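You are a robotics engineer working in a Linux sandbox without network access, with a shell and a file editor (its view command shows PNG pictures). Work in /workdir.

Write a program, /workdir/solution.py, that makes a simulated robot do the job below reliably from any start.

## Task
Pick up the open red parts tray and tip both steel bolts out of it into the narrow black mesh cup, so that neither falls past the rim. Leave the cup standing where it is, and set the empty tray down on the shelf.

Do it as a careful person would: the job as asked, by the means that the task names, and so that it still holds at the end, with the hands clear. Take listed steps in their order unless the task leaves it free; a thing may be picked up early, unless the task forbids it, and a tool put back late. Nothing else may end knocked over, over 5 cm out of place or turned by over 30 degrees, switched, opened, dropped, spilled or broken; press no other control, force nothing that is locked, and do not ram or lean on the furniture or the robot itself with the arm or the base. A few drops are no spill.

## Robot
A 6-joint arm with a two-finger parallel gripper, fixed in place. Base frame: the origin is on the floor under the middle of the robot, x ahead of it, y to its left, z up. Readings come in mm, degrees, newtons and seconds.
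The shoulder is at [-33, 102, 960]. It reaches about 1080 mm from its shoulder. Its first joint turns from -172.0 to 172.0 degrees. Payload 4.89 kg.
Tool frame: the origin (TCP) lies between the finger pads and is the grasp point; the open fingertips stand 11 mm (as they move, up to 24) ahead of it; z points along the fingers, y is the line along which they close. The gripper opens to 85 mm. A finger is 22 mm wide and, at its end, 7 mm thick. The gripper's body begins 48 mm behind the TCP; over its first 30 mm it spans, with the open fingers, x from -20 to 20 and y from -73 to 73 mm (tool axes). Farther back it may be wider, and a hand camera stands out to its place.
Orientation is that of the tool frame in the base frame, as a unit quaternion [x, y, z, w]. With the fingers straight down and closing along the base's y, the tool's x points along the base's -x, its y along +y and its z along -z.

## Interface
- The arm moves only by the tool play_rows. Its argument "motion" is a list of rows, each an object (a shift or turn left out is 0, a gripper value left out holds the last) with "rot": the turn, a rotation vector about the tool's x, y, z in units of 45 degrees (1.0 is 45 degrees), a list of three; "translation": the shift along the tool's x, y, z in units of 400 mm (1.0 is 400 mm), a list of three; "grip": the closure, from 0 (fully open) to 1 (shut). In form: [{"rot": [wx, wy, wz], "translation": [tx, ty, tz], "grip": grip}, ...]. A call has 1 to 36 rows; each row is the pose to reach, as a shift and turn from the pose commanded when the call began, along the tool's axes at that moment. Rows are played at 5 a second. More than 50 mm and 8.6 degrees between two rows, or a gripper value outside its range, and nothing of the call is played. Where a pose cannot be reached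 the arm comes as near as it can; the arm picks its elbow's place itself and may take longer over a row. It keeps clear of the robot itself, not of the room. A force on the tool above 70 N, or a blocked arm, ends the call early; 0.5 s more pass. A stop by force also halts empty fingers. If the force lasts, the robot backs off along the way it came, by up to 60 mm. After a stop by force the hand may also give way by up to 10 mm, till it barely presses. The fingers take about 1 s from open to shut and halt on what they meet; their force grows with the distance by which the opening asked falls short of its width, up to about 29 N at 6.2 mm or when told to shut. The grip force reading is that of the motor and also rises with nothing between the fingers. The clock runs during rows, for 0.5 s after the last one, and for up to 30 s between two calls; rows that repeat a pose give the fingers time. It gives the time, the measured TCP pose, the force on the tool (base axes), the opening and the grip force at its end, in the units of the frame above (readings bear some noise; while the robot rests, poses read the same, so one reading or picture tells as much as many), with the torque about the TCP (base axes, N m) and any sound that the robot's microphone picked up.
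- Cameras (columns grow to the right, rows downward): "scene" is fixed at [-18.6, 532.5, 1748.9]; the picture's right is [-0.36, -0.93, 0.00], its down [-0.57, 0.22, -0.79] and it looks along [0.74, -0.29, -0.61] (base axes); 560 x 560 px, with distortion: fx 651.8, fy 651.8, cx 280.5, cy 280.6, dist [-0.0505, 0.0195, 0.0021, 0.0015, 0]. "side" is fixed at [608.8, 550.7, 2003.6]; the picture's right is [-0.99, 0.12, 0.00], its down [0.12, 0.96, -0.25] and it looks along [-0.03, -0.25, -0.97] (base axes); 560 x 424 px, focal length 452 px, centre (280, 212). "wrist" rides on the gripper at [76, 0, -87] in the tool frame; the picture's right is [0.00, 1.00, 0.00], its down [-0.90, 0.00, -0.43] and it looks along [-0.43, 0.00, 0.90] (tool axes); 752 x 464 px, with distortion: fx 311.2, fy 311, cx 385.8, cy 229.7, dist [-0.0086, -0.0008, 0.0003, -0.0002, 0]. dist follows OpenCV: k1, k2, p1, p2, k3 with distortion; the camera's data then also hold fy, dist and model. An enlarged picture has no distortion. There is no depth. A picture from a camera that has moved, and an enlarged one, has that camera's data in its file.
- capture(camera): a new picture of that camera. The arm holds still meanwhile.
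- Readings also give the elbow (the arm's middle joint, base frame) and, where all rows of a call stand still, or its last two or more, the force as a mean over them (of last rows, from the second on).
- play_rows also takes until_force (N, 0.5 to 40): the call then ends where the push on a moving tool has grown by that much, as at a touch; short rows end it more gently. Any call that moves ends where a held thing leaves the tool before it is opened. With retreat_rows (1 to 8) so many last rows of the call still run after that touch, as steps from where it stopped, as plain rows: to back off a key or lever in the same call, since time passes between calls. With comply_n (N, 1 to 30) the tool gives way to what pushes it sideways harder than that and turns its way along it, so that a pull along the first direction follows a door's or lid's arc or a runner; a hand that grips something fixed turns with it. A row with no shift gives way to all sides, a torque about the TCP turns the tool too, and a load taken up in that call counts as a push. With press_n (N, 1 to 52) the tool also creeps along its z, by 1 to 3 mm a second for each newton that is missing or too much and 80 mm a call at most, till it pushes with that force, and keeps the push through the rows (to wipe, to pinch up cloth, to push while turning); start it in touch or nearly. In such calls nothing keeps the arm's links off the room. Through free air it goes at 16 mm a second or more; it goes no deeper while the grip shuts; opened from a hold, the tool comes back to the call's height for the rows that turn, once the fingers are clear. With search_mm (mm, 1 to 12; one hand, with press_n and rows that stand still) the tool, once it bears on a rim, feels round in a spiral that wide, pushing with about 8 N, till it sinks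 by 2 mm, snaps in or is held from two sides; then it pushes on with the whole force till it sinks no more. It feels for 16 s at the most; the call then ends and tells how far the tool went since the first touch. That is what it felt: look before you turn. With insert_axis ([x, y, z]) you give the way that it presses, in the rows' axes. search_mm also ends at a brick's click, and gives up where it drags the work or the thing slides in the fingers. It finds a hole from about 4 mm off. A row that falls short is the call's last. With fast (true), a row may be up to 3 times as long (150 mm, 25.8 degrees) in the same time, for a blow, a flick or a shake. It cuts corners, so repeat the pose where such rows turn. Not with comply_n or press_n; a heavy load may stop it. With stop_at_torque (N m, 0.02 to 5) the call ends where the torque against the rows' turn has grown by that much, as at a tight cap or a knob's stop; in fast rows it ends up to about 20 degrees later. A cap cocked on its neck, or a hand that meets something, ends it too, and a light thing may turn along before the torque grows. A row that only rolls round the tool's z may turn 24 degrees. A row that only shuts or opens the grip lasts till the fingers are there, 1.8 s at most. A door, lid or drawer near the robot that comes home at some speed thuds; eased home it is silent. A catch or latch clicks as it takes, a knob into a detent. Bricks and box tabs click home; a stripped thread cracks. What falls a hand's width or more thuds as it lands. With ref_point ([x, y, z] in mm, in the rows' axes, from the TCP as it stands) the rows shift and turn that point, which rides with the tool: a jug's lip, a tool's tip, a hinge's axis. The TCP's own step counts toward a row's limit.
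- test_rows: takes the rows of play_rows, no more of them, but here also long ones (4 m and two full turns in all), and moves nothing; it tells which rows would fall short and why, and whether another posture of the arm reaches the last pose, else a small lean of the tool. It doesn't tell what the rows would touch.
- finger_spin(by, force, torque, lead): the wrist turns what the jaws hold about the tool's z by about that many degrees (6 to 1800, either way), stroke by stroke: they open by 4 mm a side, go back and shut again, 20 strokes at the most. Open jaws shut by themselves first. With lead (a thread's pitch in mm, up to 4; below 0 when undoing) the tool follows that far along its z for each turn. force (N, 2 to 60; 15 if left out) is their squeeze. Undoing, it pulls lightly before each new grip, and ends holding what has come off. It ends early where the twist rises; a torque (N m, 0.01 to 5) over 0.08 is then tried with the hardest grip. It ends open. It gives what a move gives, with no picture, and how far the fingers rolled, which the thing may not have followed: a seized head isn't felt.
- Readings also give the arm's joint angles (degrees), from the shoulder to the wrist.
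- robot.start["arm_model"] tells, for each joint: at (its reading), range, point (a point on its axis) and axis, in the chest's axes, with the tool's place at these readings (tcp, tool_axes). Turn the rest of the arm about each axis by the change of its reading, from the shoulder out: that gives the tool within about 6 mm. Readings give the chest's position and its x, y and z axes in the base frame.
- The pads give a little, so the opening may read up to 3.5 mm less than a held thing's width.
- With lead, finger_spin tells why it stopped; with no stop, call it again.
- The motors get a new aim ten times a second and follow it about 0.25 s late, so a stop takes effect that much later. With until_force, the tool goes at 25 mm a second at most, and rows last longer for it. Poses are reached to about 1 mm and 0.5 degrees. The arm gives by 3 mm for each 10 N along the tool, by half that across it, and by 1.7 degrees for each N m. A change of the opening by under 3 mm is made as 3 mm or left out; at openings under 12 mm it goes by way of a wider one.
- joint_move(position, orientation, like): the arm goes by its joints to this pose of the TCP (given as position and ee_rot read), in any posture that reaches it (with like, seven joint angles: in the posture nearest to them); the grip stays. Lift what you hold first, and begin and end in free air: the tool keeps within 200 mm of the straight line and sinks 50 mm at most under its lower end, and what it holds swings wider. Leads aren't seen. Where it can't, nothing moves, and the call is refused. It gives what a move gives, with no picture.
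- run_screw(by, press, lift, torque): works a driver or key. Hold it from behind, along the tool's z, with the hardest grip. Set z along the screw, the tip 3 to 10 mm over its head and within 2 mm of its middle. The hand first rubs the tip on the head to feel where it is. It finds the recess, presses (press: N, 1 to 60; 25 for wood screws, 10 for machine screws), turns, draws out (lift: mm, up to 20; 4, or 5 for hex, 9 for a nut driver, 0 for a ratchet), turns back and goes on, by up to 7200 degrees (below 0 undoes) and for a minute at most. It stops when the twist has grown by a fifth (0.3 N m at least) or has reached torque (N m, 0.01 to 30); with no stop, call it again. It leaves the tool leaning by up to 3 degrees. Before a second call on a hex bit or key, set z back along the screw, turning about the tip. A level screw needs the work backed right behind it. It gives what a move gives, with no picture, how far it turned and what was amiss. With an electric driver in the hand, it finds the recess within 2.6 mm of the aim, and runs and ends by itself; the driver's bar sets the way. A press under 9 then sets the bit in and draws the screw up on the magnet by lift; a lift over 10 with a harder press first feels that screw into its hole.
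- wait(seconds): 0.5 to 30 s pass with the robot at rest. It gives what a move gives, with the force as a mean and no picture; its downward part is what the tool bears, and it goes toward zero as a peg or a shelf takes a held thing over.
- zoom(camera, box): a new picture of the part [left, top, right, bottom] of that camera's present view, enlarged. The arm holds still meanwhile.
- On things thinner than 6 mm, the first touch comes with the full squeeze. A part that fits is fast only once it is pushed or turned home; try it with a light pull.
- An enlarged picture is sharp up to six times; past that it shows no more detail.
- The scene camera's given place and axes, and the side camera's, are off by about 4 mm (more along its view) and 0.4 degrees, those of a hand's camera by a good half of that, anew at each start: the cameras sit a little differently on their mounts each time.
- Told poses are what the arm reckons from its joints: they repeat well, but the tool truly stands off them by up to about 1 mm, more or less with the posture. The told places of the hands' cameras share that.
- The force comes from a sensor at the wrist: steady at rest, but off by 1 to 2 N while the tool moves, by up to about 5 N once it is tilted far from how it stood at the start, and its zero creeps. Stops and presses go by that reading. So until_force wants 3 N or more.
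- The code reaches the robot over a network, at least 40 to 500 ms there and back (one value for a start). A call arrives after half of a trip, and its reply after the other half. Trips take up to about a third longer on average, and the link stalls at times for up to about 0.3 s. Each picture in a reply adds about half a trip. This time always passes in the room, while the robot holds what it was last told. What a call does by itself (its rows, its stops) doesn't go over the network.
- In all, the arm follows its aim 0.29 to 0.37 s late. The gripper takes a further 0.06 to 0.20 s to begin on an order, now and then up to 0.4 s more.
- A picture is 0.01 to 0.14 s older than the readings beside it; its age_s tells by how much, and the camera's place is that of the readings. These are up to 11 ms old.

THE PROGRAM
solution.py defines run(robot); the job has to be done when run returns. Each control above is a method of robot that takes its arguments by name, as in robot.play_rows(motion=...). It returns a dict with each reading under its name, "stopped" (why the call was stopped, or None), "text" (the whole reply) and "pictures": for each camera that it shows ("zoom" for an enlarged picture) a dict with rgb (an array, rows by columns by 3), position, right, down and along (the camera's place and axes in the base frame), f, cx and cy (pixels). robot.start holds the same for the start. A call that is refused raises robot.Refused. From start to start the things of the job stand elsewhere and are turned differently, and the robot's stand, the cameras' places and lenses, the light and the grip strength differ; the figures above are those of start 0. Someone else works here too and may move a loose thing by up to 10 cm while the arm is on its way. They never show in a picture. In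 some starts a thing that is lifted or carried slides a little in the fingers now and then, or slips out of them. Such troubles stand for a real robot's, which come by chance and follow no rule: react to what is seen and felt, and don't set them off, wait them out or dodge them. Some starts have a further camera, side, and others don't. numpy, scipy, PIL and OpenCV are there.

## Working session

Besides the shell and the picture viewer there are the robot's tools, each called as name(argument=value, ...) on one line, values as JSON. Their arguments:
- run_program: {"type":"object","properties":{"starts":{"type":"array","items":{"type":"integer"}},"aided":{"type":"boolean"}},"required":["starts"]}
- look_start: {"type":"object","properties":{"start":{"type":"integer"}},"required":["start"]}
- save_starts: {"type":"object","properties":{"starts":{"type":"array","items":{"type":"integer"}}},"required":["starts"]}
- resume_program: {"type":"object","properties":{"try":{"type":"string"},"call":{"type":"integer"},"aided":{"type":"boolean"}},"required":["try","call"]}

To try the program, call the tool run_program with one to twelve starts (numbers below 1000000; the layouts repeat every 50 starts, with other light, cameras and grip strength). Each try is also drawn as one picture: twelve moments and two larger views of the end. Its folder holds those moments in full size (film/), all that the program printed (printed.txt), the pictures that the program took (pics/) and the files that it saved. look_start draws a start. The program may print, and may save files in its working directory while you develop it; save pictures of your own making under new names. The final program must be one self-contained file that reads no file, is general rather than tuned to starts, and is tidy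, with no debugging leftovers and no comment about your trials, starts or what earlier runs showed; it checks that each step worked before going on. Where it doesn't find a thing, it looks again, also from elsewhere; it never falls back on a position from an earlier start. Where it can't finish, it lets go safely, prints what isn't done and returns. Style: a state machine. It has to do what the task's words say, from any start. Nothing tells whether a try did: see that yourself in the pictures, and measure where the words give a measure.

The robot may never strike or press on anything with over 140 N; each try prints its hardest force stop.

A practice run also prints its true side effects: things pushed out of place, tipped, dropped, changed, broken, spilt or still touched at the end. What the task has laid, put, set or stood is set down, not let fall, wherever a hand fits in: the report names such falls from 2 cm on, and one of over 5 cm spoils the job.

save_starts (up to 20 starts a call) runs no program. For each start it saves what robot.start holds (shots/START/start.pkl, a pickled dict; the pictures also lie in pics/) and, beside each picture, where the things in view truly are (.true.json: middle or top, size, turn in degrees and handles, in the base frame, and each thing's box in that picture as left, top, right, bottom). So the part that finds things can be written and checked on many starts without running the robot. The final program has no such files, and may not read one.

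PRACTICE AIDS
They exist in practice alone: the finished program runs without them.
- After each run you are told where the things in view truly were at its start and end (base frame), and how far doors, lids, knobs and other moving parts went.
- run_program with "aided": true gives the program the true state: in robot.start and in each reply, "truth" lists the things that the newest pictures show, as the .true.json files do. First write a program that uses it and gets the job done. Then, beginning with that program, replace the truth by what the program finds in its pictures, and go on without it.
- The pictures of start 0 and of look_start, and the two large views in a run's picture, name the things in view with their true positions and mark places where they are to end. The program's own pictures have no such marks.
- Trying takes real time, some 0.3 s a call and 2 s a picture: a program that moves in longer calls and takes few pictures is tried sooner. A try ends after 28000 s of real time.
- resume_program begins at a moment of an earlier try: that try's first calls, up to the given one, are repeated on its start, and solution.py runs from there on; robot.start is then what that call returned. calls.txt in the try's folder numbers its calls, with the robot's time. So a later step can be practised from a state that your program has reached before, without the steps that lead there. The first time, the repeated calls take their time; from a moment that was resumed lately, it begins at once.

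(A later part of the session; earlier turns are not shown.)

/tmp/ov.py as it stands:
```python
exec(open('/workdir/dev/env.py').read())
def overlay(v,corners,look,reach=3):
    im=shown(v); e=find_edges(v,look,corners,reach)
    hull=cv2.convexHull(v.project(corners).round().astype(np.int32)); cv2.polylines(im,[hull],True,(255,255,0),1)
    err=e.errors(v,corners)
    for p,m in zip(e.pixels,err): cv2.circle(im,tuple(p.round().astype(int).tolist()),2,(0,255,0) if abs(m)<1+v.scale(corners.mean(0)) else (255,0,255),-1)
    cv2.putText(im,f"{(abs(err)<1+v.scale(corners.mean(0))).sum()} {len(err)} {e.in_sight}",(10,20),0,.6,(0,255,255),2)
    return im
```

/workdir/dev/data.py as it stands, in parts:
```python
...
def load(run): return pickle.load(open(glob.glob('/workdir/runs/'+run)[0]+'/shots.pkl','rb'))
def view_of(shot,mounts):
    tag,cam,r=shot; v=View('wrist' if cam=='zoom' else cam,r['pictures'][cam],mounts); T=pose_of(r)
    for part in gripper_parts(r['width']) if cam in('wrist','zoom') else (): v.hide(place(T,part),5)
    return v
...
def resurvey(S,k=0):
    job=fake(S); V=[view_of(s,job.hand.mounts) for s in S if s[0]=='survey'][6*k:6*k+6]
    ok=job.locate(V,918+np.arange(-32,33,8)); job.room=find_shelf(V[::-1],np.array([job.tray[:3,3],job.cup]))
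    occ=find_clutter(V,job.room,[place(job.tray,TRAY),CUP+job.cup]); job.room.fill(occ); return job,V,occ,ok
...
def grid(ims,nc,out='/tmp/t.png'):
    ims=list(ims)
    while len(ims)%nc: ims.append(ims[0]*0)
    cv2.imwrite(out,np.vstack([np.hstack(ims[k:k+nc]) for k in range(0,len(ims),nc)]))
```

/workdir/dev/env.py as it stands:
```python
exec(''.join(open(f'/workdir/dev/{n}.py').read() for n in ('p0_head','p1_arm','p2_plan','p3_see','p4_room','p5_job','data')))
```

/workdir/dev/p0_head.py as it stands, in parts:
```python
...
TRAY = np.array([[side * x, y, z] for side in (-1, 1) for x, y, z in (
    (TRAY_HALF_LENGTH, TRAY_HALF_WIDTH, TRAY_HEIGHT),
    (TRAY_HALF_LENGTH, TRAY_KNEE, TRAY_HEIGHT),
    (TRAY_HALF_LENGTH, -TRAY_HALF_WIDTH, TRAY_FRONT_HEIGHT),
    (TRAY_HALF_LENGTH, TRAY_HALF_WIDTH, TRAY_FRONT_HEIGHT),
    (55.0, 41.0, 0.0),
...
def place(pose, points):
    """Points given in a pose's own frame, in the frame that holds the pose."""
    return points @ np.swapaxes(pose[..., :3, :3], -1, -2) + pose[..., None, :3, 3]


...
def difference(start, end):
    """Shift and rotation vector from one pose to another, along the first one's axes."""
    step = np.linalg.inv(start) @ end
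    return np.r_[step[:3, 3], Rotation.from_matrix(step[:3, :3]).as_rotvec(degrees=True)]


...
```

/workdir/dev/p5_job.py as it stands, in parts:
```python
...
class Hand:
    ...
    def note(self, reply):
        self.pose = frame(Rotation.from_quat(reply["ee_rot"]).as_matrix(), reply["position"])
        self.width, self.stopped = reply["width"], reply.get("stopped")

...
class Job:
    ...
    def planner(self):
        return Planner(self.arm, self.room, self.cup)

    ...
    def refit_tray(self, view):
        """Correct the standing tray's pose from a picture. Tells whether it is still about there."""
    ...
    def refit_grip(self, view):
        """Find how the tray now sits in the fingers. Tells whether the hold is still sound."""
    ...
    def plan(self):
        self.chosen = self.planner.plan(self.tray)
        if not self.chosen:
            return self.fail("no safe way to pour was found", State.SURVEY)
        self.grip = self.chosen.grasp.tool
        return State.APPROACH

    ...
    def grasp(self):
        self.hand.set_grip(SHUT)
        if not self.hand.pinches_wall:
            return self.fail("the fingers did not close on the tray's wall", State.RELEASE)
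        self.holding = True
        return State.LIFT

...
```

run_program(starts=[50,51,52,53,54,56,58,59,60,62,65,67])

```text
start 50: the program ran to its end; ended at 105 s after 45 calls; force stops 0; side effects: none; picture: runs/013_start50/film.png
truly, at the start (base frame, mm): red parts tray middle [664.0, 403.0, 944.0], turned -120.0 degrees; pen pot middle [889.0, 398.0, 967.0], turned -33.0 degrees; medium hex bolt middle [665.0, 402.0, 929.0], turned -123.0 degrees; short hex bolt middle [643.0, 376.0, 929.0], turned 54.0 degrees
truly, at the end (base frame, mm): red parts tray middle [665.0, 403.0, 944.0], turned -120.0 degrees; pen pot middle [892.0, 389.0, 967.0], turned -31.0 degrees; medium hex bolt middle [901.0, 386.0, 929.0], turned 82.0 degrees; short hex bolt middle [898.0, 407.0, 930.0], turned -25.0 degrees; rivet set box middle [673.0, 607.0, 1018.0], turned -45.0 degrees; short hammer middle [529.0, 518.0, 935.0], turned -45.0 degrees; bit case snap lid middle [565.0, 615.0, 969.0], turned to -0.0 degrees (shut 0.0, open 100.0); red bit case middle [566.0, 617.0, 941.0], turned -45.0 degrees; hand wheel middle [629.0, 219.0, 835.0], turned to 0.0 degrees (shut 0.0, open 360.0); long measuring tape middle [424.0, 644.0, 950.0], turned 35.0 degrees
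truly, parts that move: bit case snap lid turns from 0 (shut) to 100 (open) degrees: -0 at the start, -0 to -0 on the way, -0 at the end; hand wheel turns from 0 (shut) to 360 (open) degrees: 0 at the start, 0 to 0 on the way, 0 at the end
plan 2.8 -1 -1 b220 at[56.2  2. ] z[-0.  -0.8 -0.6] cam0.8
Done: the bolts lie in the standing cup and the tray stands empty on the shelf.

start 51: the program ran to its end; ended at 221 s after 77 calls; force stops 0; side effects: none; picture: runs/013_start51/film.png
truly, at the start (base frame, mm): red parts tray middle [714.0, 323.0, 944.0], turned 51.0 degrees; pen pot middle [771.0, 204.0, 967.0], turned 6.0 degrees; medium hex bolt middle [713.0, 324.0, 929.0], turned 48.0 degrees; short hex bolt middle [739.0, 345.0, 929.0], turned -135.0 degrees
truly, at the end (base frame, mm): red parts tray middle [714.0, 322.0, 944.0], turned 51.0 degrees; pen pot middle [814.0, 185.0, 967.0], turned 1.0 degrees; medium hex bolt middle [837.0, 186.0, 947.0], turned -163.0 degrees; short hex bolt middle [818.0, 195.0, 929.0], turned -66.0 degrees; hand wheel middle [559.0, 219.0, 835.0], turned to 0.0 degrees (shut 0.0, open 360.0); rivet set box middle [602.0, 607.0, 1018.0], turned -45.0 degrees
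truly, parts that move: bit case snap lid turns from 0 (shut) to 100 (open) degrees: -0 at the start, -0 to -0 on the way, -0 at the end; hand wheel turns from 0 (shut) to 360 (open) degrees: 0 at the start, 0 to 0 on the way, 0 at the end
plan 0.4 1 -1 b270 at[-56.2   6. ] z[-0.  -0.5 -0.9] cam0.5
the cup has been moved; next: retrace
plan 0.6 1 -1 b260 at[-56.2   6. ] z[-0.  -0.5 -0.9] cam0.5
Done: the bolts lie in the standing cup and the tray stands empty on the shelf.

start 52: the program ran to its end; ended at 102 s after 44 calls; force stops 0; side effects: none; picture: runs/013_start52/film.png
truly, at the start (base frame, mm): red parts tray middle [628.0, 369.0, 944.0], turned 7.0 degrees; pen pot middle [827.0, 183.0, 967.0], turned 137.0 degrees; medium hex bolt middle [628.0, 371.0, 929.0], turned 4.0 degrees; short hex bolt middle [661.0, 368.0, 929.0], turned -180.0 degrees
truly, at the end (base frame, mm): red parts tray middle [628.0, 369.0, 944.0], turned 7.0 degrees; pen pot middle [829.0, 183.0, 967.0], turned 136.0 degrees; medium hex bolt middle [839.0, 191.0, 929.0], turned -174.0 degrees; short hex bolt middle [814.0, 171.0, 929.0], turned 27.0 degrees; rivet set box middle [602.0, 607.0, 1018.0], turned -45.0 degrees; hand wheel middle [559.0, 219.0, 835.0], turned to 0.0 degrees (shut 0.0, open 360.0); short hammer middle [458.0, 518.0, 935.0], turned -45.0 degrees; bit case snap lid middle [494.0, 615.0, 969.0], turned to -0.0 degrees (shut 0.0, open 100.0); red bit case middle [496.0, 617.0, 941.0], turned -45.0 degrees
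truly, parts that move: bit case snap lid turns from 0 (shut) to 100 (open) degrees: -0 at the start, -0 to -0 on the way, -0 at the end; hand wheel turns from 0 (shut) to 360 (open) degrees: 0 at the start, 0 to 0 on the way, 0 at the end
plan 0.1 -1 1 b120 at[56.2  7. ] z[ 0.   0.8 -0.6] cam0.8
Done: the bolts lie in the standing cup and the tray stands empty on the shelf.

start 53: the program ran to its end; ended at 132 s after 45 calls; force stops 0; side effects: none; picture: runs/013_start53/film.png
truly, at the start (base frame, mm): red parts tray middle [679.0, 444.0, 944.0], turned 161.0 degrees; pen pot middle [737.0, 294.0, 967.0], turned 110.0 degrees; medium hex bolt middle [678.0, 443.0, 929.0], turned 158.0 degrees; short hex bolt middle [649.0, 460.0, 929.0], turned -25.0 degrees
truly, at the end (base frame, mm): red parts tray middle [679.0, 444.0, 944.0], turned 161.0 degrees; pen pot middle [737.0, 298.0, 967.0], turned 111.0 degrees; medium hex bolt middle [718.0, 297.0, 935.0], turned 180.0 degrees; short hex bolt middle [737.0, 289.0, 929.0], turned 117.0 degrees; rivet set box middle [637.0, 643.0, 1018.0], turned -45.0 degrees; short hammer middle [494.0, 553.0, 935.0], turned -45.0 degrees; bit case snap lid middle [530.0, 650.0, 969.0], turned to -0.0 degrees (shut 0.0, open 100.0); red bit case middle [531.0, 652.0, 941.0], turned -45.0 degrees; hand wheel middle [594.0, 255.0, 835.0], turned to 0.0 degrees (shut 0.0, open 360.0)
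truly, parts that move: bit case snap lid turns from 0 (shut) to 100 (open) degrees: -0 at the start, -0 to -0 on the way, -0 at the end; hand wheel turns from 0 (shut) to 360 (open) degrees: 0 at the start, 0 to 0 on the way, 0 at the end
plan 0.9 -1 -1 b260 at[ 0.  41.1] z[-0.5  0.  -0.9] cam0.5
Done: the bolts lie in the standing cup and the tray stands empty on the shelf.

start 54: the program ran to its end; ended at 114 s after 45 calls; force stops 0; side effects: none; picture: runs/013_start54/film.png
truly, at the start (base frame, mm): red parts tray middle [660.0, 402.0, 944.0], turned -86.0 degrees; pen pot middle [968.0, 154.0, 967.0], turned 48.0 degrees; medium hex bolt middle [662.0, 402.0, 929.0], turned -89.0 degrees; short hex bolt middle [657.0, 368.0, 929.0], turned 87.0 degrees
truly, at the end (base frame, mm): red parts tray middle [660.0, 403.0, 944.0], turned -87.0 degrees; pen pot middle [968.0, 153.0, 967.0], turned 47.0 degrees; medium hex bolt middle [958.0, 158.0, 929.0], turned -14.0 degrees; short hex bolt middle [985.0, 149.0, 929.0], turned -15.0 degrees; rivet set box middle [673.0, 607.0, 1018.0], turned -45.0 degrees; short hammer middle [529.0, 518.0, 935.0], turned -45.0 degrees; bit case snap lid middle [565.0, 615.0, 969.0], turned to -0.0 degrees (shut 0.0, open 100.0); red bit case middle [566.0, 617.0, 941.0], turned -45.0 degrees; hand wheel middle [629.0, 219.0, 835.0], turned to 0.0 degrees (shut 0.0, open 360.0); long measuring tape middle [424.0, 644.0, 950.0], turned 35.0 degrees
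truly, parts that move: bit case snap lid turns from 0 (shut) to 100 (open) degrees: -0 at the start, -0 to -0 on the way, -0 at the end; hand wheel turns from 0 (shut) to 360 (open) degrees: 0 at the start, 0 to 0 on the way, 0 at the end
plan 0.3 -1 -1 b120 at[ 0.  41.1] z[-0.8  0.  -0.6] cam0.8
Done: the bolts lie in the standing cup and the tray stands empty on the shelf.

start 56: the program ran to its end; ended at 105 s after 45 calls; force stops 0; side effects: none; picture: runs/013_start56/film.png
truly, at the start (base frame, mm): red parts tray middle [660.0, 412.0, 944.0], turned 178.0 degrees; pen pot middle [969.0, 294.0, 967.0], turned -85.0 degrees; medium hex bolt middle [660.0, 411.0, 929.0], turned 175.0 degrees; short hex bolt middle [627.0, 418.0, 929.0], turned -8.0 degrees
truly, at the end (base frame, mm): red parts tray middle [660.0, 412.0, 944.0], turned 178.0 degrees; pen pot middle [964.0, 290.0, 967.0], turned -86.0 degrees; medium hex bolt middle [954.0, 291.0, 941.0], turned -95.0 degrees; short hex bolt middle [970.0, 298.0, 929.0], turned 3.0 degrees; rivet set box middle [673.0, 607.0, 1018.0], turned -45.0 degrees; short hammer middle [529.0, 517.0, 935.0], turned -45.0 degrees; bit case snap lid middle [565.0, 615.0, 969.0], turned to -0.0 degrees (shut 0.0, open 100.0); red bit case middle [567.0, 616.0, 941.0], turned -45.0 degrees; hand wheel middle [629.0, 219.0, 835.0], turned to 0.0 degrees (shut 0.0, open 360.0); long measuring tape middle [424.0, 644.0, 950.0], turned 35.0 degrees
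truly, parts that move: bit case snap lid turns from 0 (shut) to 100 (open) degrees: -0 at the start, -0 to -0 on the way, -0 at the end; hand wheel turns from 0 (shut) to 360 (open) degrees: 0 at the start, 0 to 0 on the way, 0 at the end
plan 1.9 -1 -1 b230 at[56.2  2. ] z[-0.  -0.8 -0.6] cam0.8
Done: the bolts lie in the standing cup and the tray stands empty on the shelf.

start 58: the program ran to its end; ended at 95 s after 44 calls; force stops 0; side effects: none; picture: runs/013_start58/film.png
truly, at the start (base frame, mm): red parts tray middle [778.0, 434.0, 944.0], turned -37.0 degrees; pen pot middle [938.0, 304.0, 967.0], turned -176.0 degrees; medium hex bolt middle [779.0, 436.0, 929.0], turned -40.0 degrees; short hex bolt middle [801.0, 410.0, 929.0], turned 137.0 degrees
truly, at the end (base frame, mm): red parts tray middle [777.0, 435.0, 944.0], turned -37.0 degrees; pen pot middle [935.0, 308.0, 967.0], turned -177.0 degrees; medium hex bolt middle [917.0, 301.0, 935.0], turned 4.0 degrees; short hex bolt middle [938.0, 301.0, 929.0], turned 128.0 degrees; rivet set box middle [708.0, 643.0, 1018.0], turned -45.0 degrees; bit case snap lid middle [600.0, 650.0, 969.0], turned to -0.0 degrees (shut 0.0, open 100.0); short hammer middle [564.0, 553.0, 935.0], turned -45.0 degrees; hand wheel middle [665.0, 255.0, 835.0], turned to 0.0 degrees (shut 0.0, open 360.0); red bit case middle [602.0, 652.0, 941.0], turned -45.0 degrees
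truly, parts that move: bit case snap lid turns from 0 (shut) to 100 (open) degrees: -0 at the start, -0 to -0 on the way, -0 at the end; hand wheel turns from 0 (shut) to 360 (open) degrees: 0 at the start, 0 to 0 on the way, 0 at the end
plan 1.8 -1 1 b130 at[56.2  7. ] z[ 0.   0.8 -0.6] cam0.8
Done: the bolts lie in the standing cup and the tray stands empty on the shelf.

start 59: the program ran to its end; ended at 97 s after 43 calls; force stops 0; side effects: none; picture: runs/013_start59/film.png
truly, at the start (base frame, mm): red parts tray middle [665.0, 362.0, 944.0], turned -113.0 degrees; pen pot middle [853.0, 133.0, 967.0], turned 55.0 degrees; medium hex bolt middle [667.0, 361.0, 929.0], turned -116.0 degrees; short hex bolt middle [647.0, 333.0, 929.0], turned 60.0 degrees
truly, at the end (base frame, mm): red parts tray middle [666.0, 362.0, 944.0], turned -114.0 degrees; pen pot middle [851.0, 139.0, 967.0], turned 56.0 degrees; medium hex bolt middle [858.0, 143.0, 939.0], turned 170.0 degrees; short hex bolt middle [842.0, 132.0, 929.0], turned 1.0 degrees; rivet set box middle [602.0, 607.0, 1018.0], turned -45.0 degrees; hand wheel middle [559.0, 219.0, 835.0], turned to 0.0 degrees (shut 0.0, open 360.0); short hammer middle [458.0, 518.0, 935.0], turned -45.0 degrees; bit case snap lid middle [494.0, 615.0, 969.0], turned to -0.0 degrees (shut 0.0, open 100.0); red bit case middle [496.0, 617.0, 941.0], turned -45.0 degrees
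truly, parts that move: bit case snap lid turns from 0 (shut) to 100 (open) degrees: -0 at the start, -0 to -0 on the way, -0 at the end; hand wheel turns from 0 (shut) to 360 (open) degrees: 0 at the start, 0 to 0 on the way, 0 at the end
plan 0.3 -1 -1 b110 at[ 0.  41.1] z[-0.8  0.  -0.6] cam0.8
Done: the bolts lie in the standing cup and the tray stands empty on the shelf.

start 60: the program ran to its end; ended at 99 s after 43 calls; force stops 0; side effects: none; picture: runs/013_start60/film.png
truly, at the start (base frame, mm): red parts tray middle [626.0, 427.0, 944.0], turned -173.0 degrees; pen pot middle [790.0, 242.0, 967.0], turned -15.0 degrees; medium hex bolt middle [626.0, 425.0, 929.0], turned -176.0 degrees; short hex bolt middle [592.0, 428.0, 929.0], turned 0.0 degrees
truly, at the end (base frame, mm): red parts tray middle [625.0, 427.0, 944.0], turned -173.0 degrees; pen pot middle [790.0, 243.0, 967.0], turned -15.0 degrees; medium hex bolt middle [795.0, 268.0, 947.0], turned 93.0 degrees; short hex bolt middle [785.0, 234.0, 929.0], turned -1.0 degrees; rivet set box middle [566.0, 643.0, 1018.0], turned -45.0 degrees; short hammer middle [423.0, 553.0, 935.0], turned -45.0 degrees; bit case snap lid middle [459.0, 650.0, 969.0], turned to -0.0 degrees (shut 0.0, open 100.0); hand wheel middle [523.0, 255.0, 835.0], turned to 0.0 degrees (shut 0.0, open 360.0); red bit case middle [460.0, 652.0, 941.0], turned -45.0 degrees
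truly, parts that move: bit case snap lid turns from 0 (shut) to 100 (open) degrees: -0 at the start, -0 to -0 on the way, -0 at the end; hand wheel turns from 0 (shut) to 360 (open) degrees: 0 at the start, 0 to 0 on the way, 0 at the end
plan 0.0 1 -1 b140 at[-56.2   2. ] z[-0.  -0.8 -0.6] cam0.8
Done: the bolts lie in the standing cup and the tray stands empty on the shelf.

start 62: the program ran to its end; ended at 105 s after 45 calls; force stops 0; side effects: none; picture: runs/013_start62/film.png
truly, at the start (base frame, mm): red parts tray middle [738.0, 447.0, 944.0], turned 151.0 degrees; pen pot middle [879.0, 478.0, 967.0], turned -161.0 degrees; medium hex bolt middle [737.0, 446.0, 929.0], turned 148.0 degrees; short hex bolt middle [712.0, 468.0, 929.0], turned -36.0 degrees
truly, at the end (base frame, mm): red parts tray middle [739.0, 448.0, 944.0], turned 151.0 degrees; pen pot middle [873.0, 481.0, 967.0], turned -164.0 degrees; medium hex bolt middle [889.0, 472.0, 929.0], turned 2.0 degrees; short hex bolt middle [869.0, 472.0, 929.0], turned 169.0 degrees; rivet set box middle [672.0, 678.0, 1018.0], turned -45.0 degrees; hand wheel middle [629.0, 290.0, 835.0], turned to 0.0 degrees (shut 0.0, open 360.0); short hammer middle [529.0, 588.0, 935.0], turned -45.0 degrees; bit case snap lid middle [565.0, 686.0, 969.0], turned to -0.0 degrees (shut 0.0, open 100.0); red bit case middle [566.0, 687.0, 941.0], turned -45.0 degrees
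truly, parts that move: hand wheel turns from 0 (shut) to 360 (open) degrees: 0 at the start, 0 to 0 on the way, 0 at the end; bit case snap lid turns from 0 (shut) to 100 (open) degrees: -0 at the start, -0 to -0 on the way, -0 at the end
plan 2.5 1 -1 b230 at[-56.2   2. ] z[-0.  -0.8 -0.6] cam0.8
Done: the bolts lie in the standing cup and the tray stands empty on the shelf.

start 65: the program ran to its end; ended at 100 s after 44 calls; force stops 0; side effects: none; picture: runs/013_start65/film.png
truly, at the start (base frame, mm): red parts tray middle [659.0, 400.0, 944.0], turned -13.0 degrees; pen pot middle [828.0, 352.0, 967.0], turned 173.0 degrees; medium hex bolt middle [659.0, 402.0, 929.0], turned -16.0 degrees; short hex bolt middle [690.0, 388.0, 929.0], turned 161.0 degrees
truly, at the end (base frame, mm): red parts tray middle [659.0, 401.0, 944.0], turned -12.0 degrees; pen pot middle [821.0, 356.0, 967.0], turned 173.0 degrees; medium hex bolt middle [831.0, 345.0, 929.0], turned -48.0 degrees; short hex bolt middle [814.0, 353.0, 929.0], turned -45.0 degrees; rivet set box middle [673.0, 607.0, 1018.0], turned -45.0 degrees; short hammer middle [529.0, 518.0, 935.0], turned -45.0 degrees; bit case snap lid middle [565.0, 615.0, 969.0], turned to -0.0 degrees (shut 0.0, open 100.0); red bit case middle [566.0, 617.0, 941.0], turned -45.0 degrees; hand wheel middle [629.0, 219.0, 835.0], turned to 0.0 degrees (shut 0.0, open 360.0); long measuring tape middle [424.0, 644.0, 950.0], turned 35.0 degrees
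truly, parts that move: bit case snap lid turns from 0 (shut) to 100 (open) degrees: -0 at the start, -0 to -0 on the way, -0 at the end; hand wheel turns from 0 (shut) to 360 (open) degrees: 0 at the start, 0 to 0 on the way, 0 at the end
plan 0.4 -1 1 b160 at[56.2  7. ] z[ 0.   0.8 -0.6] cam0.8
Done: the bolts lie in the standing cup and the tray stands empty on the shelf.

start 67: the program ran to its end; ended at 300 s after 128 calls; force stops 0; side effects: none; picture: runs/013_start67/film.png
truly, at the start (base frame, mm): red parts tray middle [628.0, 367.0, 944.0], turned -65.0 degrees; pen pot middle [791.0, 305.0, 967.0], turned 113.0 degrees; medium hex bolt middle [630.0, 368.0, 929.0], turned -68.0 degrees; short hex bolt middle [638.0, 335.0, 929.0], turned 108.0 degrees
truly, at the end (base frame, mm): red parts tray middle [642.0, 422.0, 944.0], turned -62.0 degrees; pen pot middle [788.0, 322.0, 967.0], turned 99.0 degrees; medium hex bolt middle [786.0, 309.0, 938.0], turned 83.0 degrees; short hex bolt middle [794.0, 315.0, 929.0], turned -55.0 degrees; rivet set box middle [637.0, 572.0, 1018.0], turned -45.0 degrees; bit case snap lid middle [530.0, 580.0, 969.0], turned to -0.0 degrees (shut 0.0, open 100.0); short hammer middle [494.0, 482.0, 935.0], turned -45.0 degrees; red bit case middle [531.0, 581.0, 941.0], turned -45.0 degrees; hand wheel middle [594.0, 184.0, 835.0], turned to 0.0 degrees (shut 0.0, open 360.0); long measuring tape middle [388.0, 609.0, 950.0], turned 35.0 degrees
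truly, parts that move: bit case snap lid turns from 0 (shut) to 100 (open) degrees: -0 at the start, -0 to -0 on the way, -0 at the end; hand wheel turns from 0 (shut) to 360 (open) degrees: 0 at the start, 0 to 0 on the way, 0 at the end
plan 1.2 1 1 b270 at[-56.2   7. ] z[ 0.   0.8 -0.6] cam-0.8
the tray or the cup has been moved; next: release
plan 1.1 1 1 b270 at[-56.2   7. ] z[ 0.   0.8 -0.6] cam-0.8
the tray or the cup has been moved; next: release
plan 1.1 1 1 b270 at[-56.2   7. ] z[ 0.   0.8 -0.6] cam-0.8
the tray was stopped above the shelf; next: set_down
the tray was stopped above the shelf; next: set_down
the tray was stopped above the shelf; next: set_down
the tray was stopped above the shelf; next: set_down
the tray was stopped above the shelf; next: set_down
the tray was stopped above the shelf; next: set_down
the cup is not where it stood; next: survey
a bolt is still in the tray; next: plan
plan 0.7 -1 1 b160 at[56.2  7. ] z[ 0.   0.8 -0.6] cam-0.8
Done: the bolts lie in the standing cup and the tray stands empty on the shelf.
```

```bash
cd /workdir; cut -c1-200 runs/013_start51/log.txt; echo; cut -c1-200 runs/013_start67/log.txt
```

```text
find t=0.0 w=85.2 ff=0.1 cup [768. 204. 920.]
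overview t=7.4 w=21.9 ff=0.1 cup [774.8 202.8 912. ] tray [716.6 320.7 912. ] 50.3
survey t=33.1 w=21.9 ff=0.0 cup [772.5 204.2 917.2] tray [715.4 322.8 917.2] 51.1 room 45.1 638 900 mount [-0.4  0.9 -3.9 -0.2  0.2  0.2]
plan t=33.1 w=21.9 ff=0.0 cup [772.5 204.2 917.2] tray [715.4 322.8 917.2] 51.1 plan 0.4 1 -1 b270 at[-56.2   6. ] z[-0.  -0.5 -0.9] cam0.5
   refit_tray True [[103, 103]]
   follow_cup False ('wrist', 1.05)
   refit_tray True [[110, 110]]
   refit_tray True [[110, 110]]
approach t=63.6 w=21.9 ff=0.0 cup [772.3 204.  917.2] tray [715.3 322.7 917.2] 51.0
grasp t=66.8 w=3.2 ff=24.0 cup [772.3 204.  917.2] tray [715.3 322.7 917.2] 51.0
   refit_grip True [[89, 90]]
lift t=69.0 w=3.2 ff=23.8 cup [772.3 204.  917.2] tray [715.3 322.7 917.2] 51.0 drift [1.4 0.7 0.5 0.4 0.  0. ]
carry t=82.0 w=3.2 ff=23.3 cup [772.3 204.  917.2] tray [715.3 322.7 917.2] 51.0
   refit_grip True [[80, 87]]
   refit_cup False [[5, 50]]
   follow_cup True ('scene', 0.81)
aim t=82.0 w=3.2 ff=23.3 cup [820.  184.  917.2] tray [715.3 322.7 917.2] 51.0 drift [ 3.4 -0.2  1.9  0.6 -0.1 -0.2]
retrace t=90.7 w=3.2 ff=23.4 cup [820.  184.  917.2] tray [715.3 322.7 917.2] 51.0
   refit_grip True [[89, 89]]
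stopped in set_down 94.2 stopped in row 10: the force on the tool changed by as much as was ask
set_down t=94.2 w=3.2 ff=23.2 cup [820.  184.  917.2] tray [715.3 322.7 917.2] 51.0 drift [ 2.7  1.  -2.5  0.8  0.3  0.2]
release t=98.7 w=21.9 ff=0.1 cup [820.  184.  917.2] tray [715.3 322.7 917.2] 51.0
survey t=124.4 w=21.9 ff=0.0 cup [822.8 182.7 917.2] tray [715.6 322.3 917.2] 51.1 room 45.0 639 901 mount [ 0.1  1.4 -3.8 -0.1  0.2  0.1]
plan t=124.4 w=21.9 ff=0.0 cup [822.8 182.7 917.2] tray [715.6 322.3 917.2] 51.1 plan 0.6 1 -1 b260 at[-56.2   6. ] z[-0.  -0.5 -0.9] cam0.5
   refit_tray True [[104, 105]]
   follow_cup False ('wrist', 0.85)
   refit_tray True [[109, 109]]
   refit_tray True [[109, 109]]
approach t=153.0 w=21.9 ff=0.0 cup [822.1 182.8 916.7] tray [715.9 322.5 916.7] 50.9
grasp t=156.2 w=3.2 ff=23.7 cup [822.1 182.8 916.7] tray [715.9 322.5 916.7] 50.9
   refit_grip True [[93, 94]]
lift t=158.4 w=3.2 ff=23.0 cup [822.1 182.8 916.7] tray [715.9 322.5 916.7] 50.9 drift [ 2.3  1.1 -5.5  0.8  1.4  0.1]
carry t=171.3 w=3.2 ff=23.2 cup [822.1 182.8 916.7] tray [715.9 322.5 916.7] 50.9
   refit_grip True [[90, 91]]
   refit_cup True [[56, 59]]
aim t=171.3 w=3.2 ff=23.2 cup [823.3 184.  917.3] tray [715.9 322.5 916.7] 50.9 drift [ 6.2  1.1 -9.1  0.6  1.4  0. ]
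heard thud in pour 177.2
pour t=182.7 w=2.7 ff=22.9 cup [823.3 184.  917.3] tray [715.9 322.5 916.7] 50.9
retrace t=192.7 w=2.7 ff=23.3 cup [823.3 184.  917.3] tray [715.9 322.5 916.7] 50.9
   refit_grip True [[94, 95]]
stopped in set_down 196.5 stopped in row 11: the force on the tool changed by as much as was ask
set_down t=196.5 w=2.7 ff=23.4 cup [823.3 184.  917.3] tray [715.9 322.5 916.7] 50.9 drift [ 4.   1.  -9.6  0.5  1.6  0.3]
release t=200.9 w=21.9 ff=0.1 cup [823.3 184.  917.3] tray [715.9 322.5 916.7] 50.9
   refit_cup True [[98, 98]]
   refit_tray True [[140, 140]]
inspect t=219.2 w=21.9 ff=0.0 cup [815.2 184.7 917.9] tray [715.1 322.7 916.3] 50.7

find t=0.0 w=85.3 ff=0.1 cup [760. 324. 955.]
overview t=4.1 w=22.4 ff=0.0 cup [791.8 301.8 914.1] tray [627.3 365.8 914.1] -66.0
survey t=29.5 w=22.4 ff=0.1 cup [793.3 304.  916.7] tray [629.6 366.5 916.7] -65.4 room 45.1 638 900 mount [ 0.6  2.4  0.6 -0.1  0.1 -0.4]
plan t=29.5 w=22.4 ff=0.1 cup [793.3 304.  916.7] tray [629.6 366.5 916.7] -65.4 plan 1.2 1 1 b270 at[-56.2   7. ] z[ 0.   0.8 -0.6] cam-0.8
   refit_tray True [[66, 66]]
   follow_cup True ('wrist', 0.77)
approach t=41.8 w=22.4 ff=0.2 cup [808.  300.  916.7] tray [629.2 365.6 917.9] -65.2
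release t=45.1 w=22.4 ff=0.1 cup [808.  300.  916.7] tray [629.2 365.6 917.9] -65.2
survey t=69.3 w=22.4 ff=0.1 cup [793.2 304.  916.7] tray [629.6 366.4 916.7] -65.4 room 45.1 636 900 mount [ 0.9  2.2  0.6 -0.1  0.1 -0.4]
plan t=69.3 w=22.4 ff=0.1 cup [793.2 304.  916.7] tray [629.6 366.4 916.7] -65.4 plan 1.1 1 1 b270 at[-56.2   7. ] z[ 0.   0.8 -0.6] cam-0.8
   refit_tray True [[66, 66]]
   follow_cup True ('wrist', 0.77)
approach t=82.2 w=22.4 ff=0.0 cup [808.  300.  916.7] tray [629.  365.7 917.9] -65.3
release t=85.4 w=22.4 ff=0.1 cup [808.  300.  916.7] tray [629.  365.7 917.9] -65.3
survey t=109.5 w=22.4 ff=0.1 cup [793.2 303.9 916.9] tray [629.7 366.5 916.9] -65.5 room 45.1 636 900 mount [ 0.7  1.8  0.4 -0.1  0.1 -0.3]
plan t=109.5 w=22.4 ff=0.1 cup [793.2 303.9 916.9] tray [629.7 366.5 916.9] -65.5 plan 1.1 1 1 b270 at[-56.2   7. ] z[ 0.   0.8 -0.6] cam-0.8
   refit_tray True [[67, 67]]
   follow_cup False ('wrist', 0.79)
   refit_tray True [[82, 87]]
   refit_tray True [[58, 74]]
approach t=129.5 w=22.4 ff=0.1 cup [792.6 303.9 916.5] tray [630.4 366.9 916.5] -65.6
grasp t=132.7 w=3.1 ff=23.2 cup [792.6 303.9 916.5] tray [630.4 366.9 916.5] -65.6
   refit_grip True [[57, 62]]
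lift t=134.5 w=3.1 ff=23.6 cup [792.6 303.9 916.5] tray [630.4 366.9 916.5] -65.6 drift [-3.2 -0.7  3.   0.4 -9.5 -0.1]
carry t=145.6 w=3.1 ff=23.9 cup [792.6 303.9 916.5] tray [630.4 366.9 916.5] -65.6
   refit_grip True [[51, 56]]
   refit_cup True [[29, 29]]
aim t=145.6 w=3.1 ff=23.9 cup [794.  303.7 916.5] tray [630.4 366.9 916.5] -65.6 drift [ -5.   -1.7   4.1   0.2 -13.3  -0. ]
pour t=161.0 w=3.1 ff=23.0 cup [794.  303.7 916.5] tray [630.4 366.9 916.5] -65.6
retrace t=167.9 w=3.1 ff=24.2 cup [794.  303.7 916.5] tray [630.4 366.9 916.5] -65.6
   refit_grip False [[46, 53]]
stopped in set_down 170.6 stopped in row 4: the arm was blocked (forearm on something outside); 
set_down t=170.6 w=3.1 ff=23.3 cup [794.  303.7 916.5] tray [630.4 366.9 916.5] -65.6 drift [-13.7  -2.8   5.8  -0.4 -23.4  -0.5]
   refit_grip False [[44, 63]]
stopped in set_down 173.1 stopped in row 4: the arm was blocked (forearm on something outside); 
set_down t=173.1 w=3.1 ff=23.3 cup [794.  303.7 916.5] tray [630.4 366.9 916.5] -65.6 drift [-19.6  -2.5   3.1   0.1 -30.1  -0.4]
   refit_grip False [[36, 63]]
stopped in set_down 174.9 stopped in row 4: the arm was blocked (forearm on something outside); 
set_down t=174.9 w=3.1 ff=23.8 cup [794.  303.7 916.5] tray [630.4 366.9 916.5] -65.6 drift [-19.6  -2.5   3.1   0.1 -30.1  -0.4]
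   refit_grip False [[56, 74]]
stopped in set_down 176.4 stopped in row 3: the arm was blocked (forearm on something outside); 
set_down t=176.4 w=3.1 ff=23.4 cup [794.  303.7 916.5] tray [630.4 366.9 916.5] -65.6 drift [-22.6  -2.7  -1.    0.2 -35.4  -0.4]
   refit_grip False [[60, 65]]
stopped in set_down 177.9 stopped in row 3: the arm was blocked (forearm on something outside); 
set_down t=177.9 w=3.1 ff=23.3 cup [794.  303.7 916.5] tray [630.4 366.9 916.5] -65.6 drift [-32.4  -8.8   9.6   5.  -48.7   2.2]
   refit_grip False [[46, 49]]
stopped in set_down 180.2 stopped in row 3: the arm was blocked (forearm on something outside); 
set_down t=180.2 w=3.1 ff=23.5 cup [794.  303.7 916.5] tray [630.4 366.9 916.5] -65.6 drift [-29.4  -7.7   6.9   5.1 -51.7   2.5]
   refit_grip False [[47, 49]]
stopped in set_down 182.8 stopped in row 4: the arm was blocked (forearm on something outside); 
set_down t=182.8 w=3.1 ff=23.6 cup [794.  303.7 916.5] tray [630.4 366.9 916.5] -65.6 drift [-30.4  -8.6   7.4   5.5 -52.9   2.7]
release t=186.0 w=22.1 ff=0.1 cup [794.  303.7 916.5] tray [630.4 366.9 916.5] -65.6
   refit_cup False [[25, 100]]
inspect t=193.5 w=22.1 ff=0.0 cup [794.  303.7 916.5] tray [630.4 366.9 916.5] -65.6
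survey t=220.5 w=22.1 ff=0.0 cup [799.4 324.9 916.5] tray [650.4 424.4 916.5] -62.2 room 45.1 638 900 mount [-0.3  1.8  2.2 -0.   0.2 -0.3]
   refit_cup True [[100, 100]]
   refit_tray True [[143, 144]]
inspect t=230.1 w=22.1 ff=0.0 cup [798.6 325.  917. ] tray [650.3 424.9 916. ] -62.2
plan t=230.1 w=22.1 ff=0.0 cup [798.6 325.  917. ] tray [650.3 424.9 916. ] -62.2 plan 0.7 -1 1 b160 at[56.2  7. ] z[ 0.   0.8 -0.6] cam-0.8
   refit_tray True [[68, 72]]
   follow_cup False ('wrist', 0.84)
   refit_tray True [[72, 80]]
   refit_tray True [[62, 70]]
approach t=246.1 w=22.1 ff=0.0 cup [798.6 325.  917. ] tray [651.4 424.6 917.7] -61.9
grasp t=248.3 w=3.1 ff=23.4 cup [798.6 325.  917. ] tray [651.4 424.6 917.7] -61.9
   refit_grip True [[78, 95]]
lift t=250.4 w=3.1 ff=23.6 cup [798.6 325.  917. ] tray [651.4 424.6 917.7] -61.9 drift [ 1.3  1.  -2.6  1.1  0.7 -0. ]
carry t=262.8 w=3.1 ff=23.4 cup [798.6 325.  917. ] tray [651.4 424.6 917.7] -61.9
   refit_grip True [[82, 100]]
   refit_cup True [[45, 45]]
aim t=262.8 w=3.1 ff=23.4 cup [796.9 325.1 917.2] tray [651.4 424.6 917.7] -61.9 drift [-0.1  0.4 -4.1  0.3  3.2 -0.2]
pour t=274.7 w=3.1 ff=23.6 cup [796.9 325.1 917.2] tray [651.4 424.6 917.7] -61.9
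retrace t=281.9 w=3.1 ff=23.0 cup [796.9 325.1 917.2] tray [651.4 424.6 917.7] -61.9
   refit_grip True [[70, 96]]
stopped in set_down 285.1 stopped in row 11: the force on the tool changed by as much as was ask
set_down t=285.1 w=3.1 ff=23.2 cup [796.9 325.1 917.2] tray [651.4 424.6 917.7] -61.9 drift [ 1.5  2.2 -8.7 -0.1  7.4 -0.3]
release t=289.5 w=22.1 ff=0.0 cup [796.9 325.1 917.2] tray [651.4 424.6 917.7] -61.9
   refit_cup True [[100, 100]]
   refit_tray True [[142, 143]]
inspect t=299.7 w=22.1 ff=0.1 cup [788.7 322.  917.8] tray [643.  421.5 917. ] -62.1
```

View /workdir/runs/013_start67/film.png

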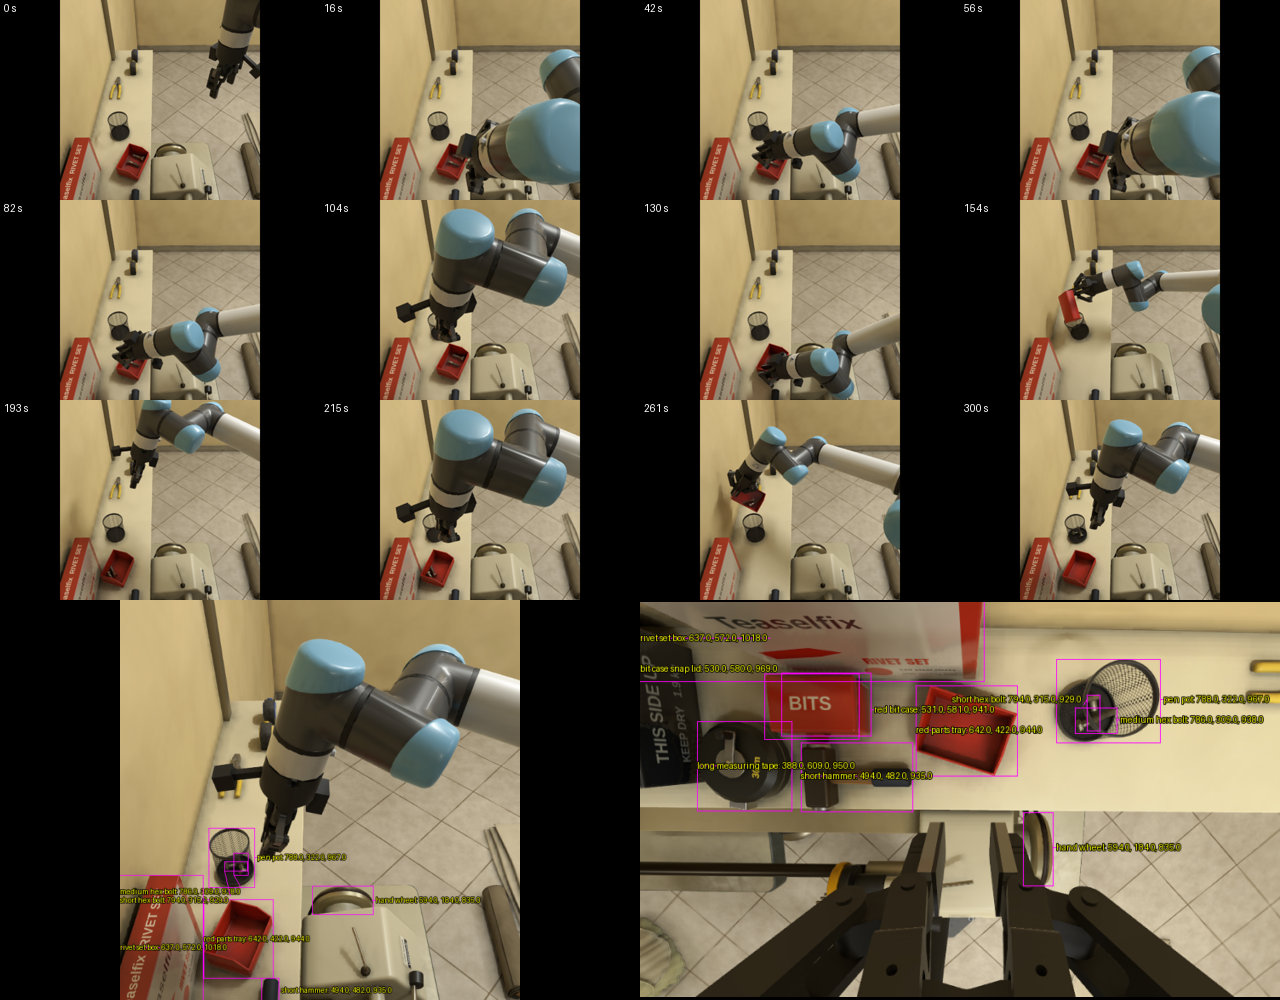

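```bash
cd /workdir; python3 - <<'E'
exec(open('/tmp/ov.py').read())
S=load('013_start51')
ims=[]
for i,s in enumerate(S):
    if s[0] in('approach','lift','aim') and i<16:
        im=cv2.resize(s[2]['pictures'][s[1]]['rgb'][...,::-1].copy(),(470,290)); cv2.putText(im,f"{i} {s[0]} {s[1]} {s[2]['t']}",(5,20),0,.6,(0,255,255),2); ims.append(im)
S=load('013_start67')
n=0
for i,s in enumerate(S):
    if s[0] in('lift','aim','set_down') and n<6:
        n+=1; im=cv2.resize(s[2]['pictures'][s[1]]['rgb'][...,::-1].copy(),(470,290)); cv2.putText(im,f"{i} {s[0]} {s[1]} {s[2]['t']}",(5,20),0,.6,(0,255,255),2); ims.append(im)
grid(ims,3)
E
ls runs/013_start67/film; sed -n 55,80p runs/013_start67/calls.txt | cut -c1-150
```

```text
00_0s.png
01_16s.png
02_42s.png
03_56s.png
04_82s.png
05_104s.png
06_130s.png
07_154s.png
08_193s.png
09_215s.png
10_261s.png
11_300s.png
55 134.5 s play_rows
56 134.7 s capture
57 138.2 s play_rows
58 143.5 s play_rows
59 145.6 s play_rows
60 145.8 s capture
61 154.1 s play_rows
62 156.2 s play_rows
63 157.9 s wait
64 161.0 s play_rows
65 167.9 s play_rows
66 168.1 s capture
67 170.6 s play_rows
68 170.8 s capture
69 173.1 s play_rows
70 173.2 s capture
71 174.9 s play_rows
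72 175.1 s capture
73 176.4 s play_rows
74 176.6 s capture
75 177.9 s play_rows
76 178.1 s capture
77 180.2 s play_rows
78 180.4 s capture
79 182.8 s play_rows
80 184.5 s play_rows
```

View /tmp/t.png

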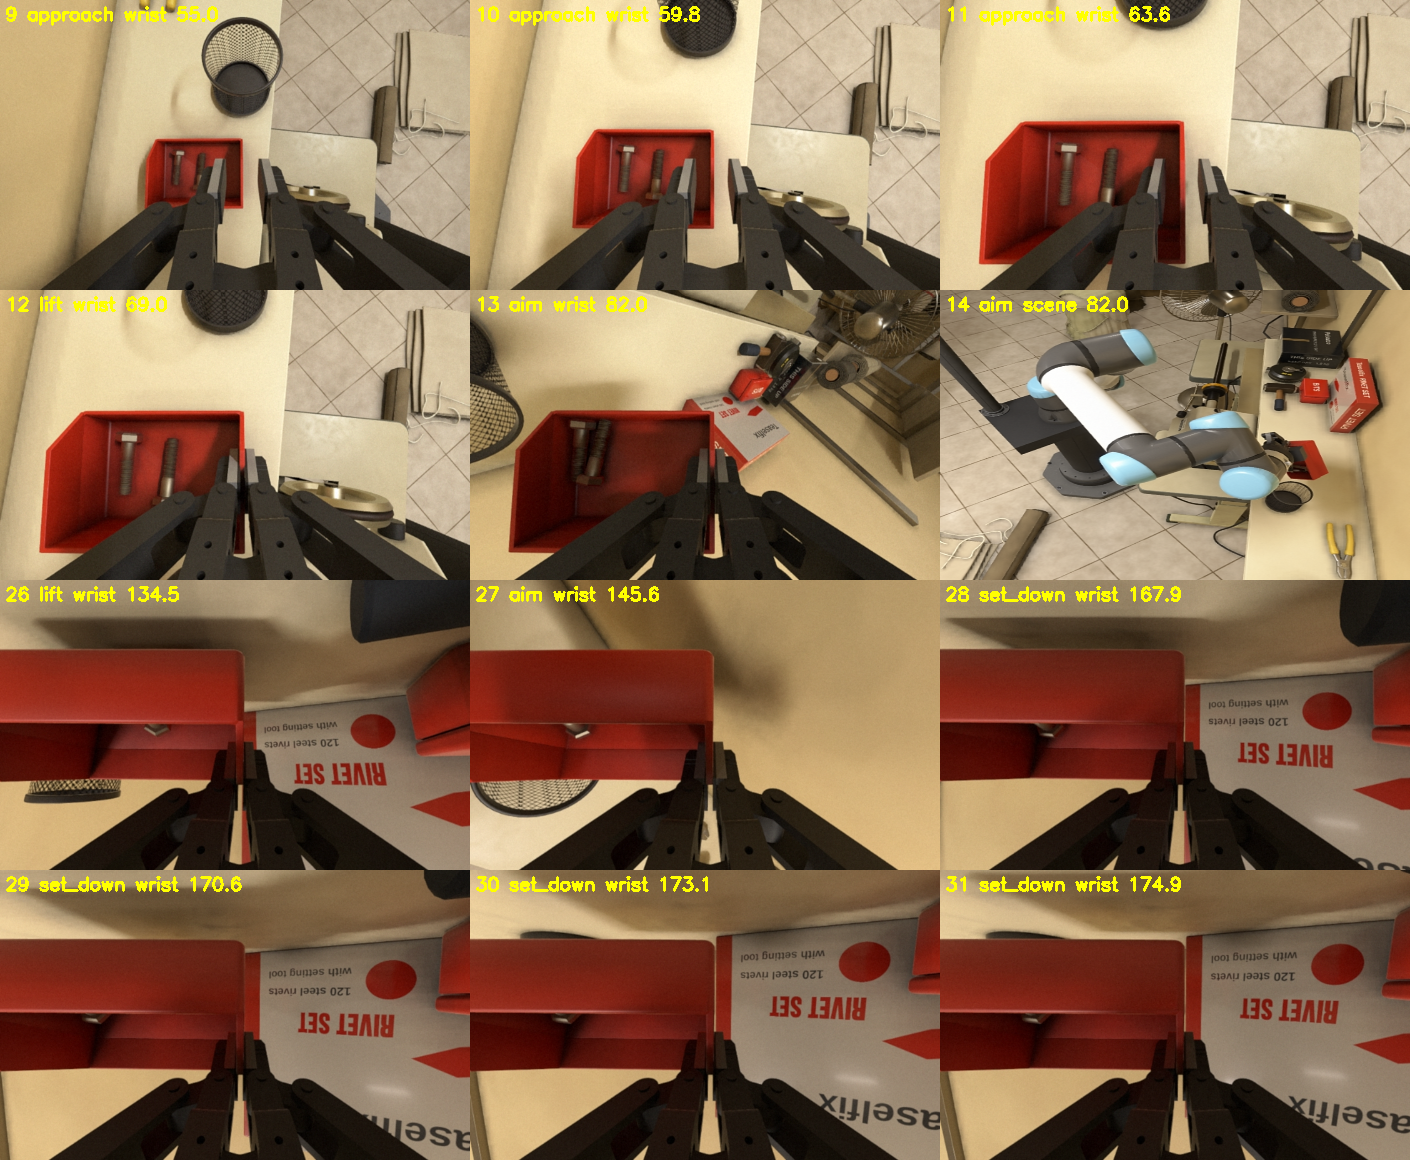

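```bash
cd /workdir; python3 - <<'E'
exec(open('/tmp/ov.py').read())
S=load('013_start67')
job,V,occ,ok=resurvey(S,2)
job.chosen=job.planner.plan(job.tray); job.grip=job.chosen.grasp.tool
ims=[]
for k in (24,25):
    v=view_of(S[k],job.hand.mounts); print(job.refit_tray(v))
    ims.append(overlay(v,place(job.tray,TRAY),'red'))
job.hand.note(S[26][2]); v=view_of(S[26],job.hand.mounts)
ims.append(overlay(v,place(job.held_tray,TRAY),'red',10))
job.refit_grip(v);v=view_of(S[26],job.hand.mounts); print(difference(job.chosen.grasp.tool,job.grip))
ims.append(overlay(v,place(job.held_tray,TRAY),'red'))
grid(ims,2)
E
```

```text
True
True
[-2.9 -0.9  2.7  0.3 -9.6  0.2]
```

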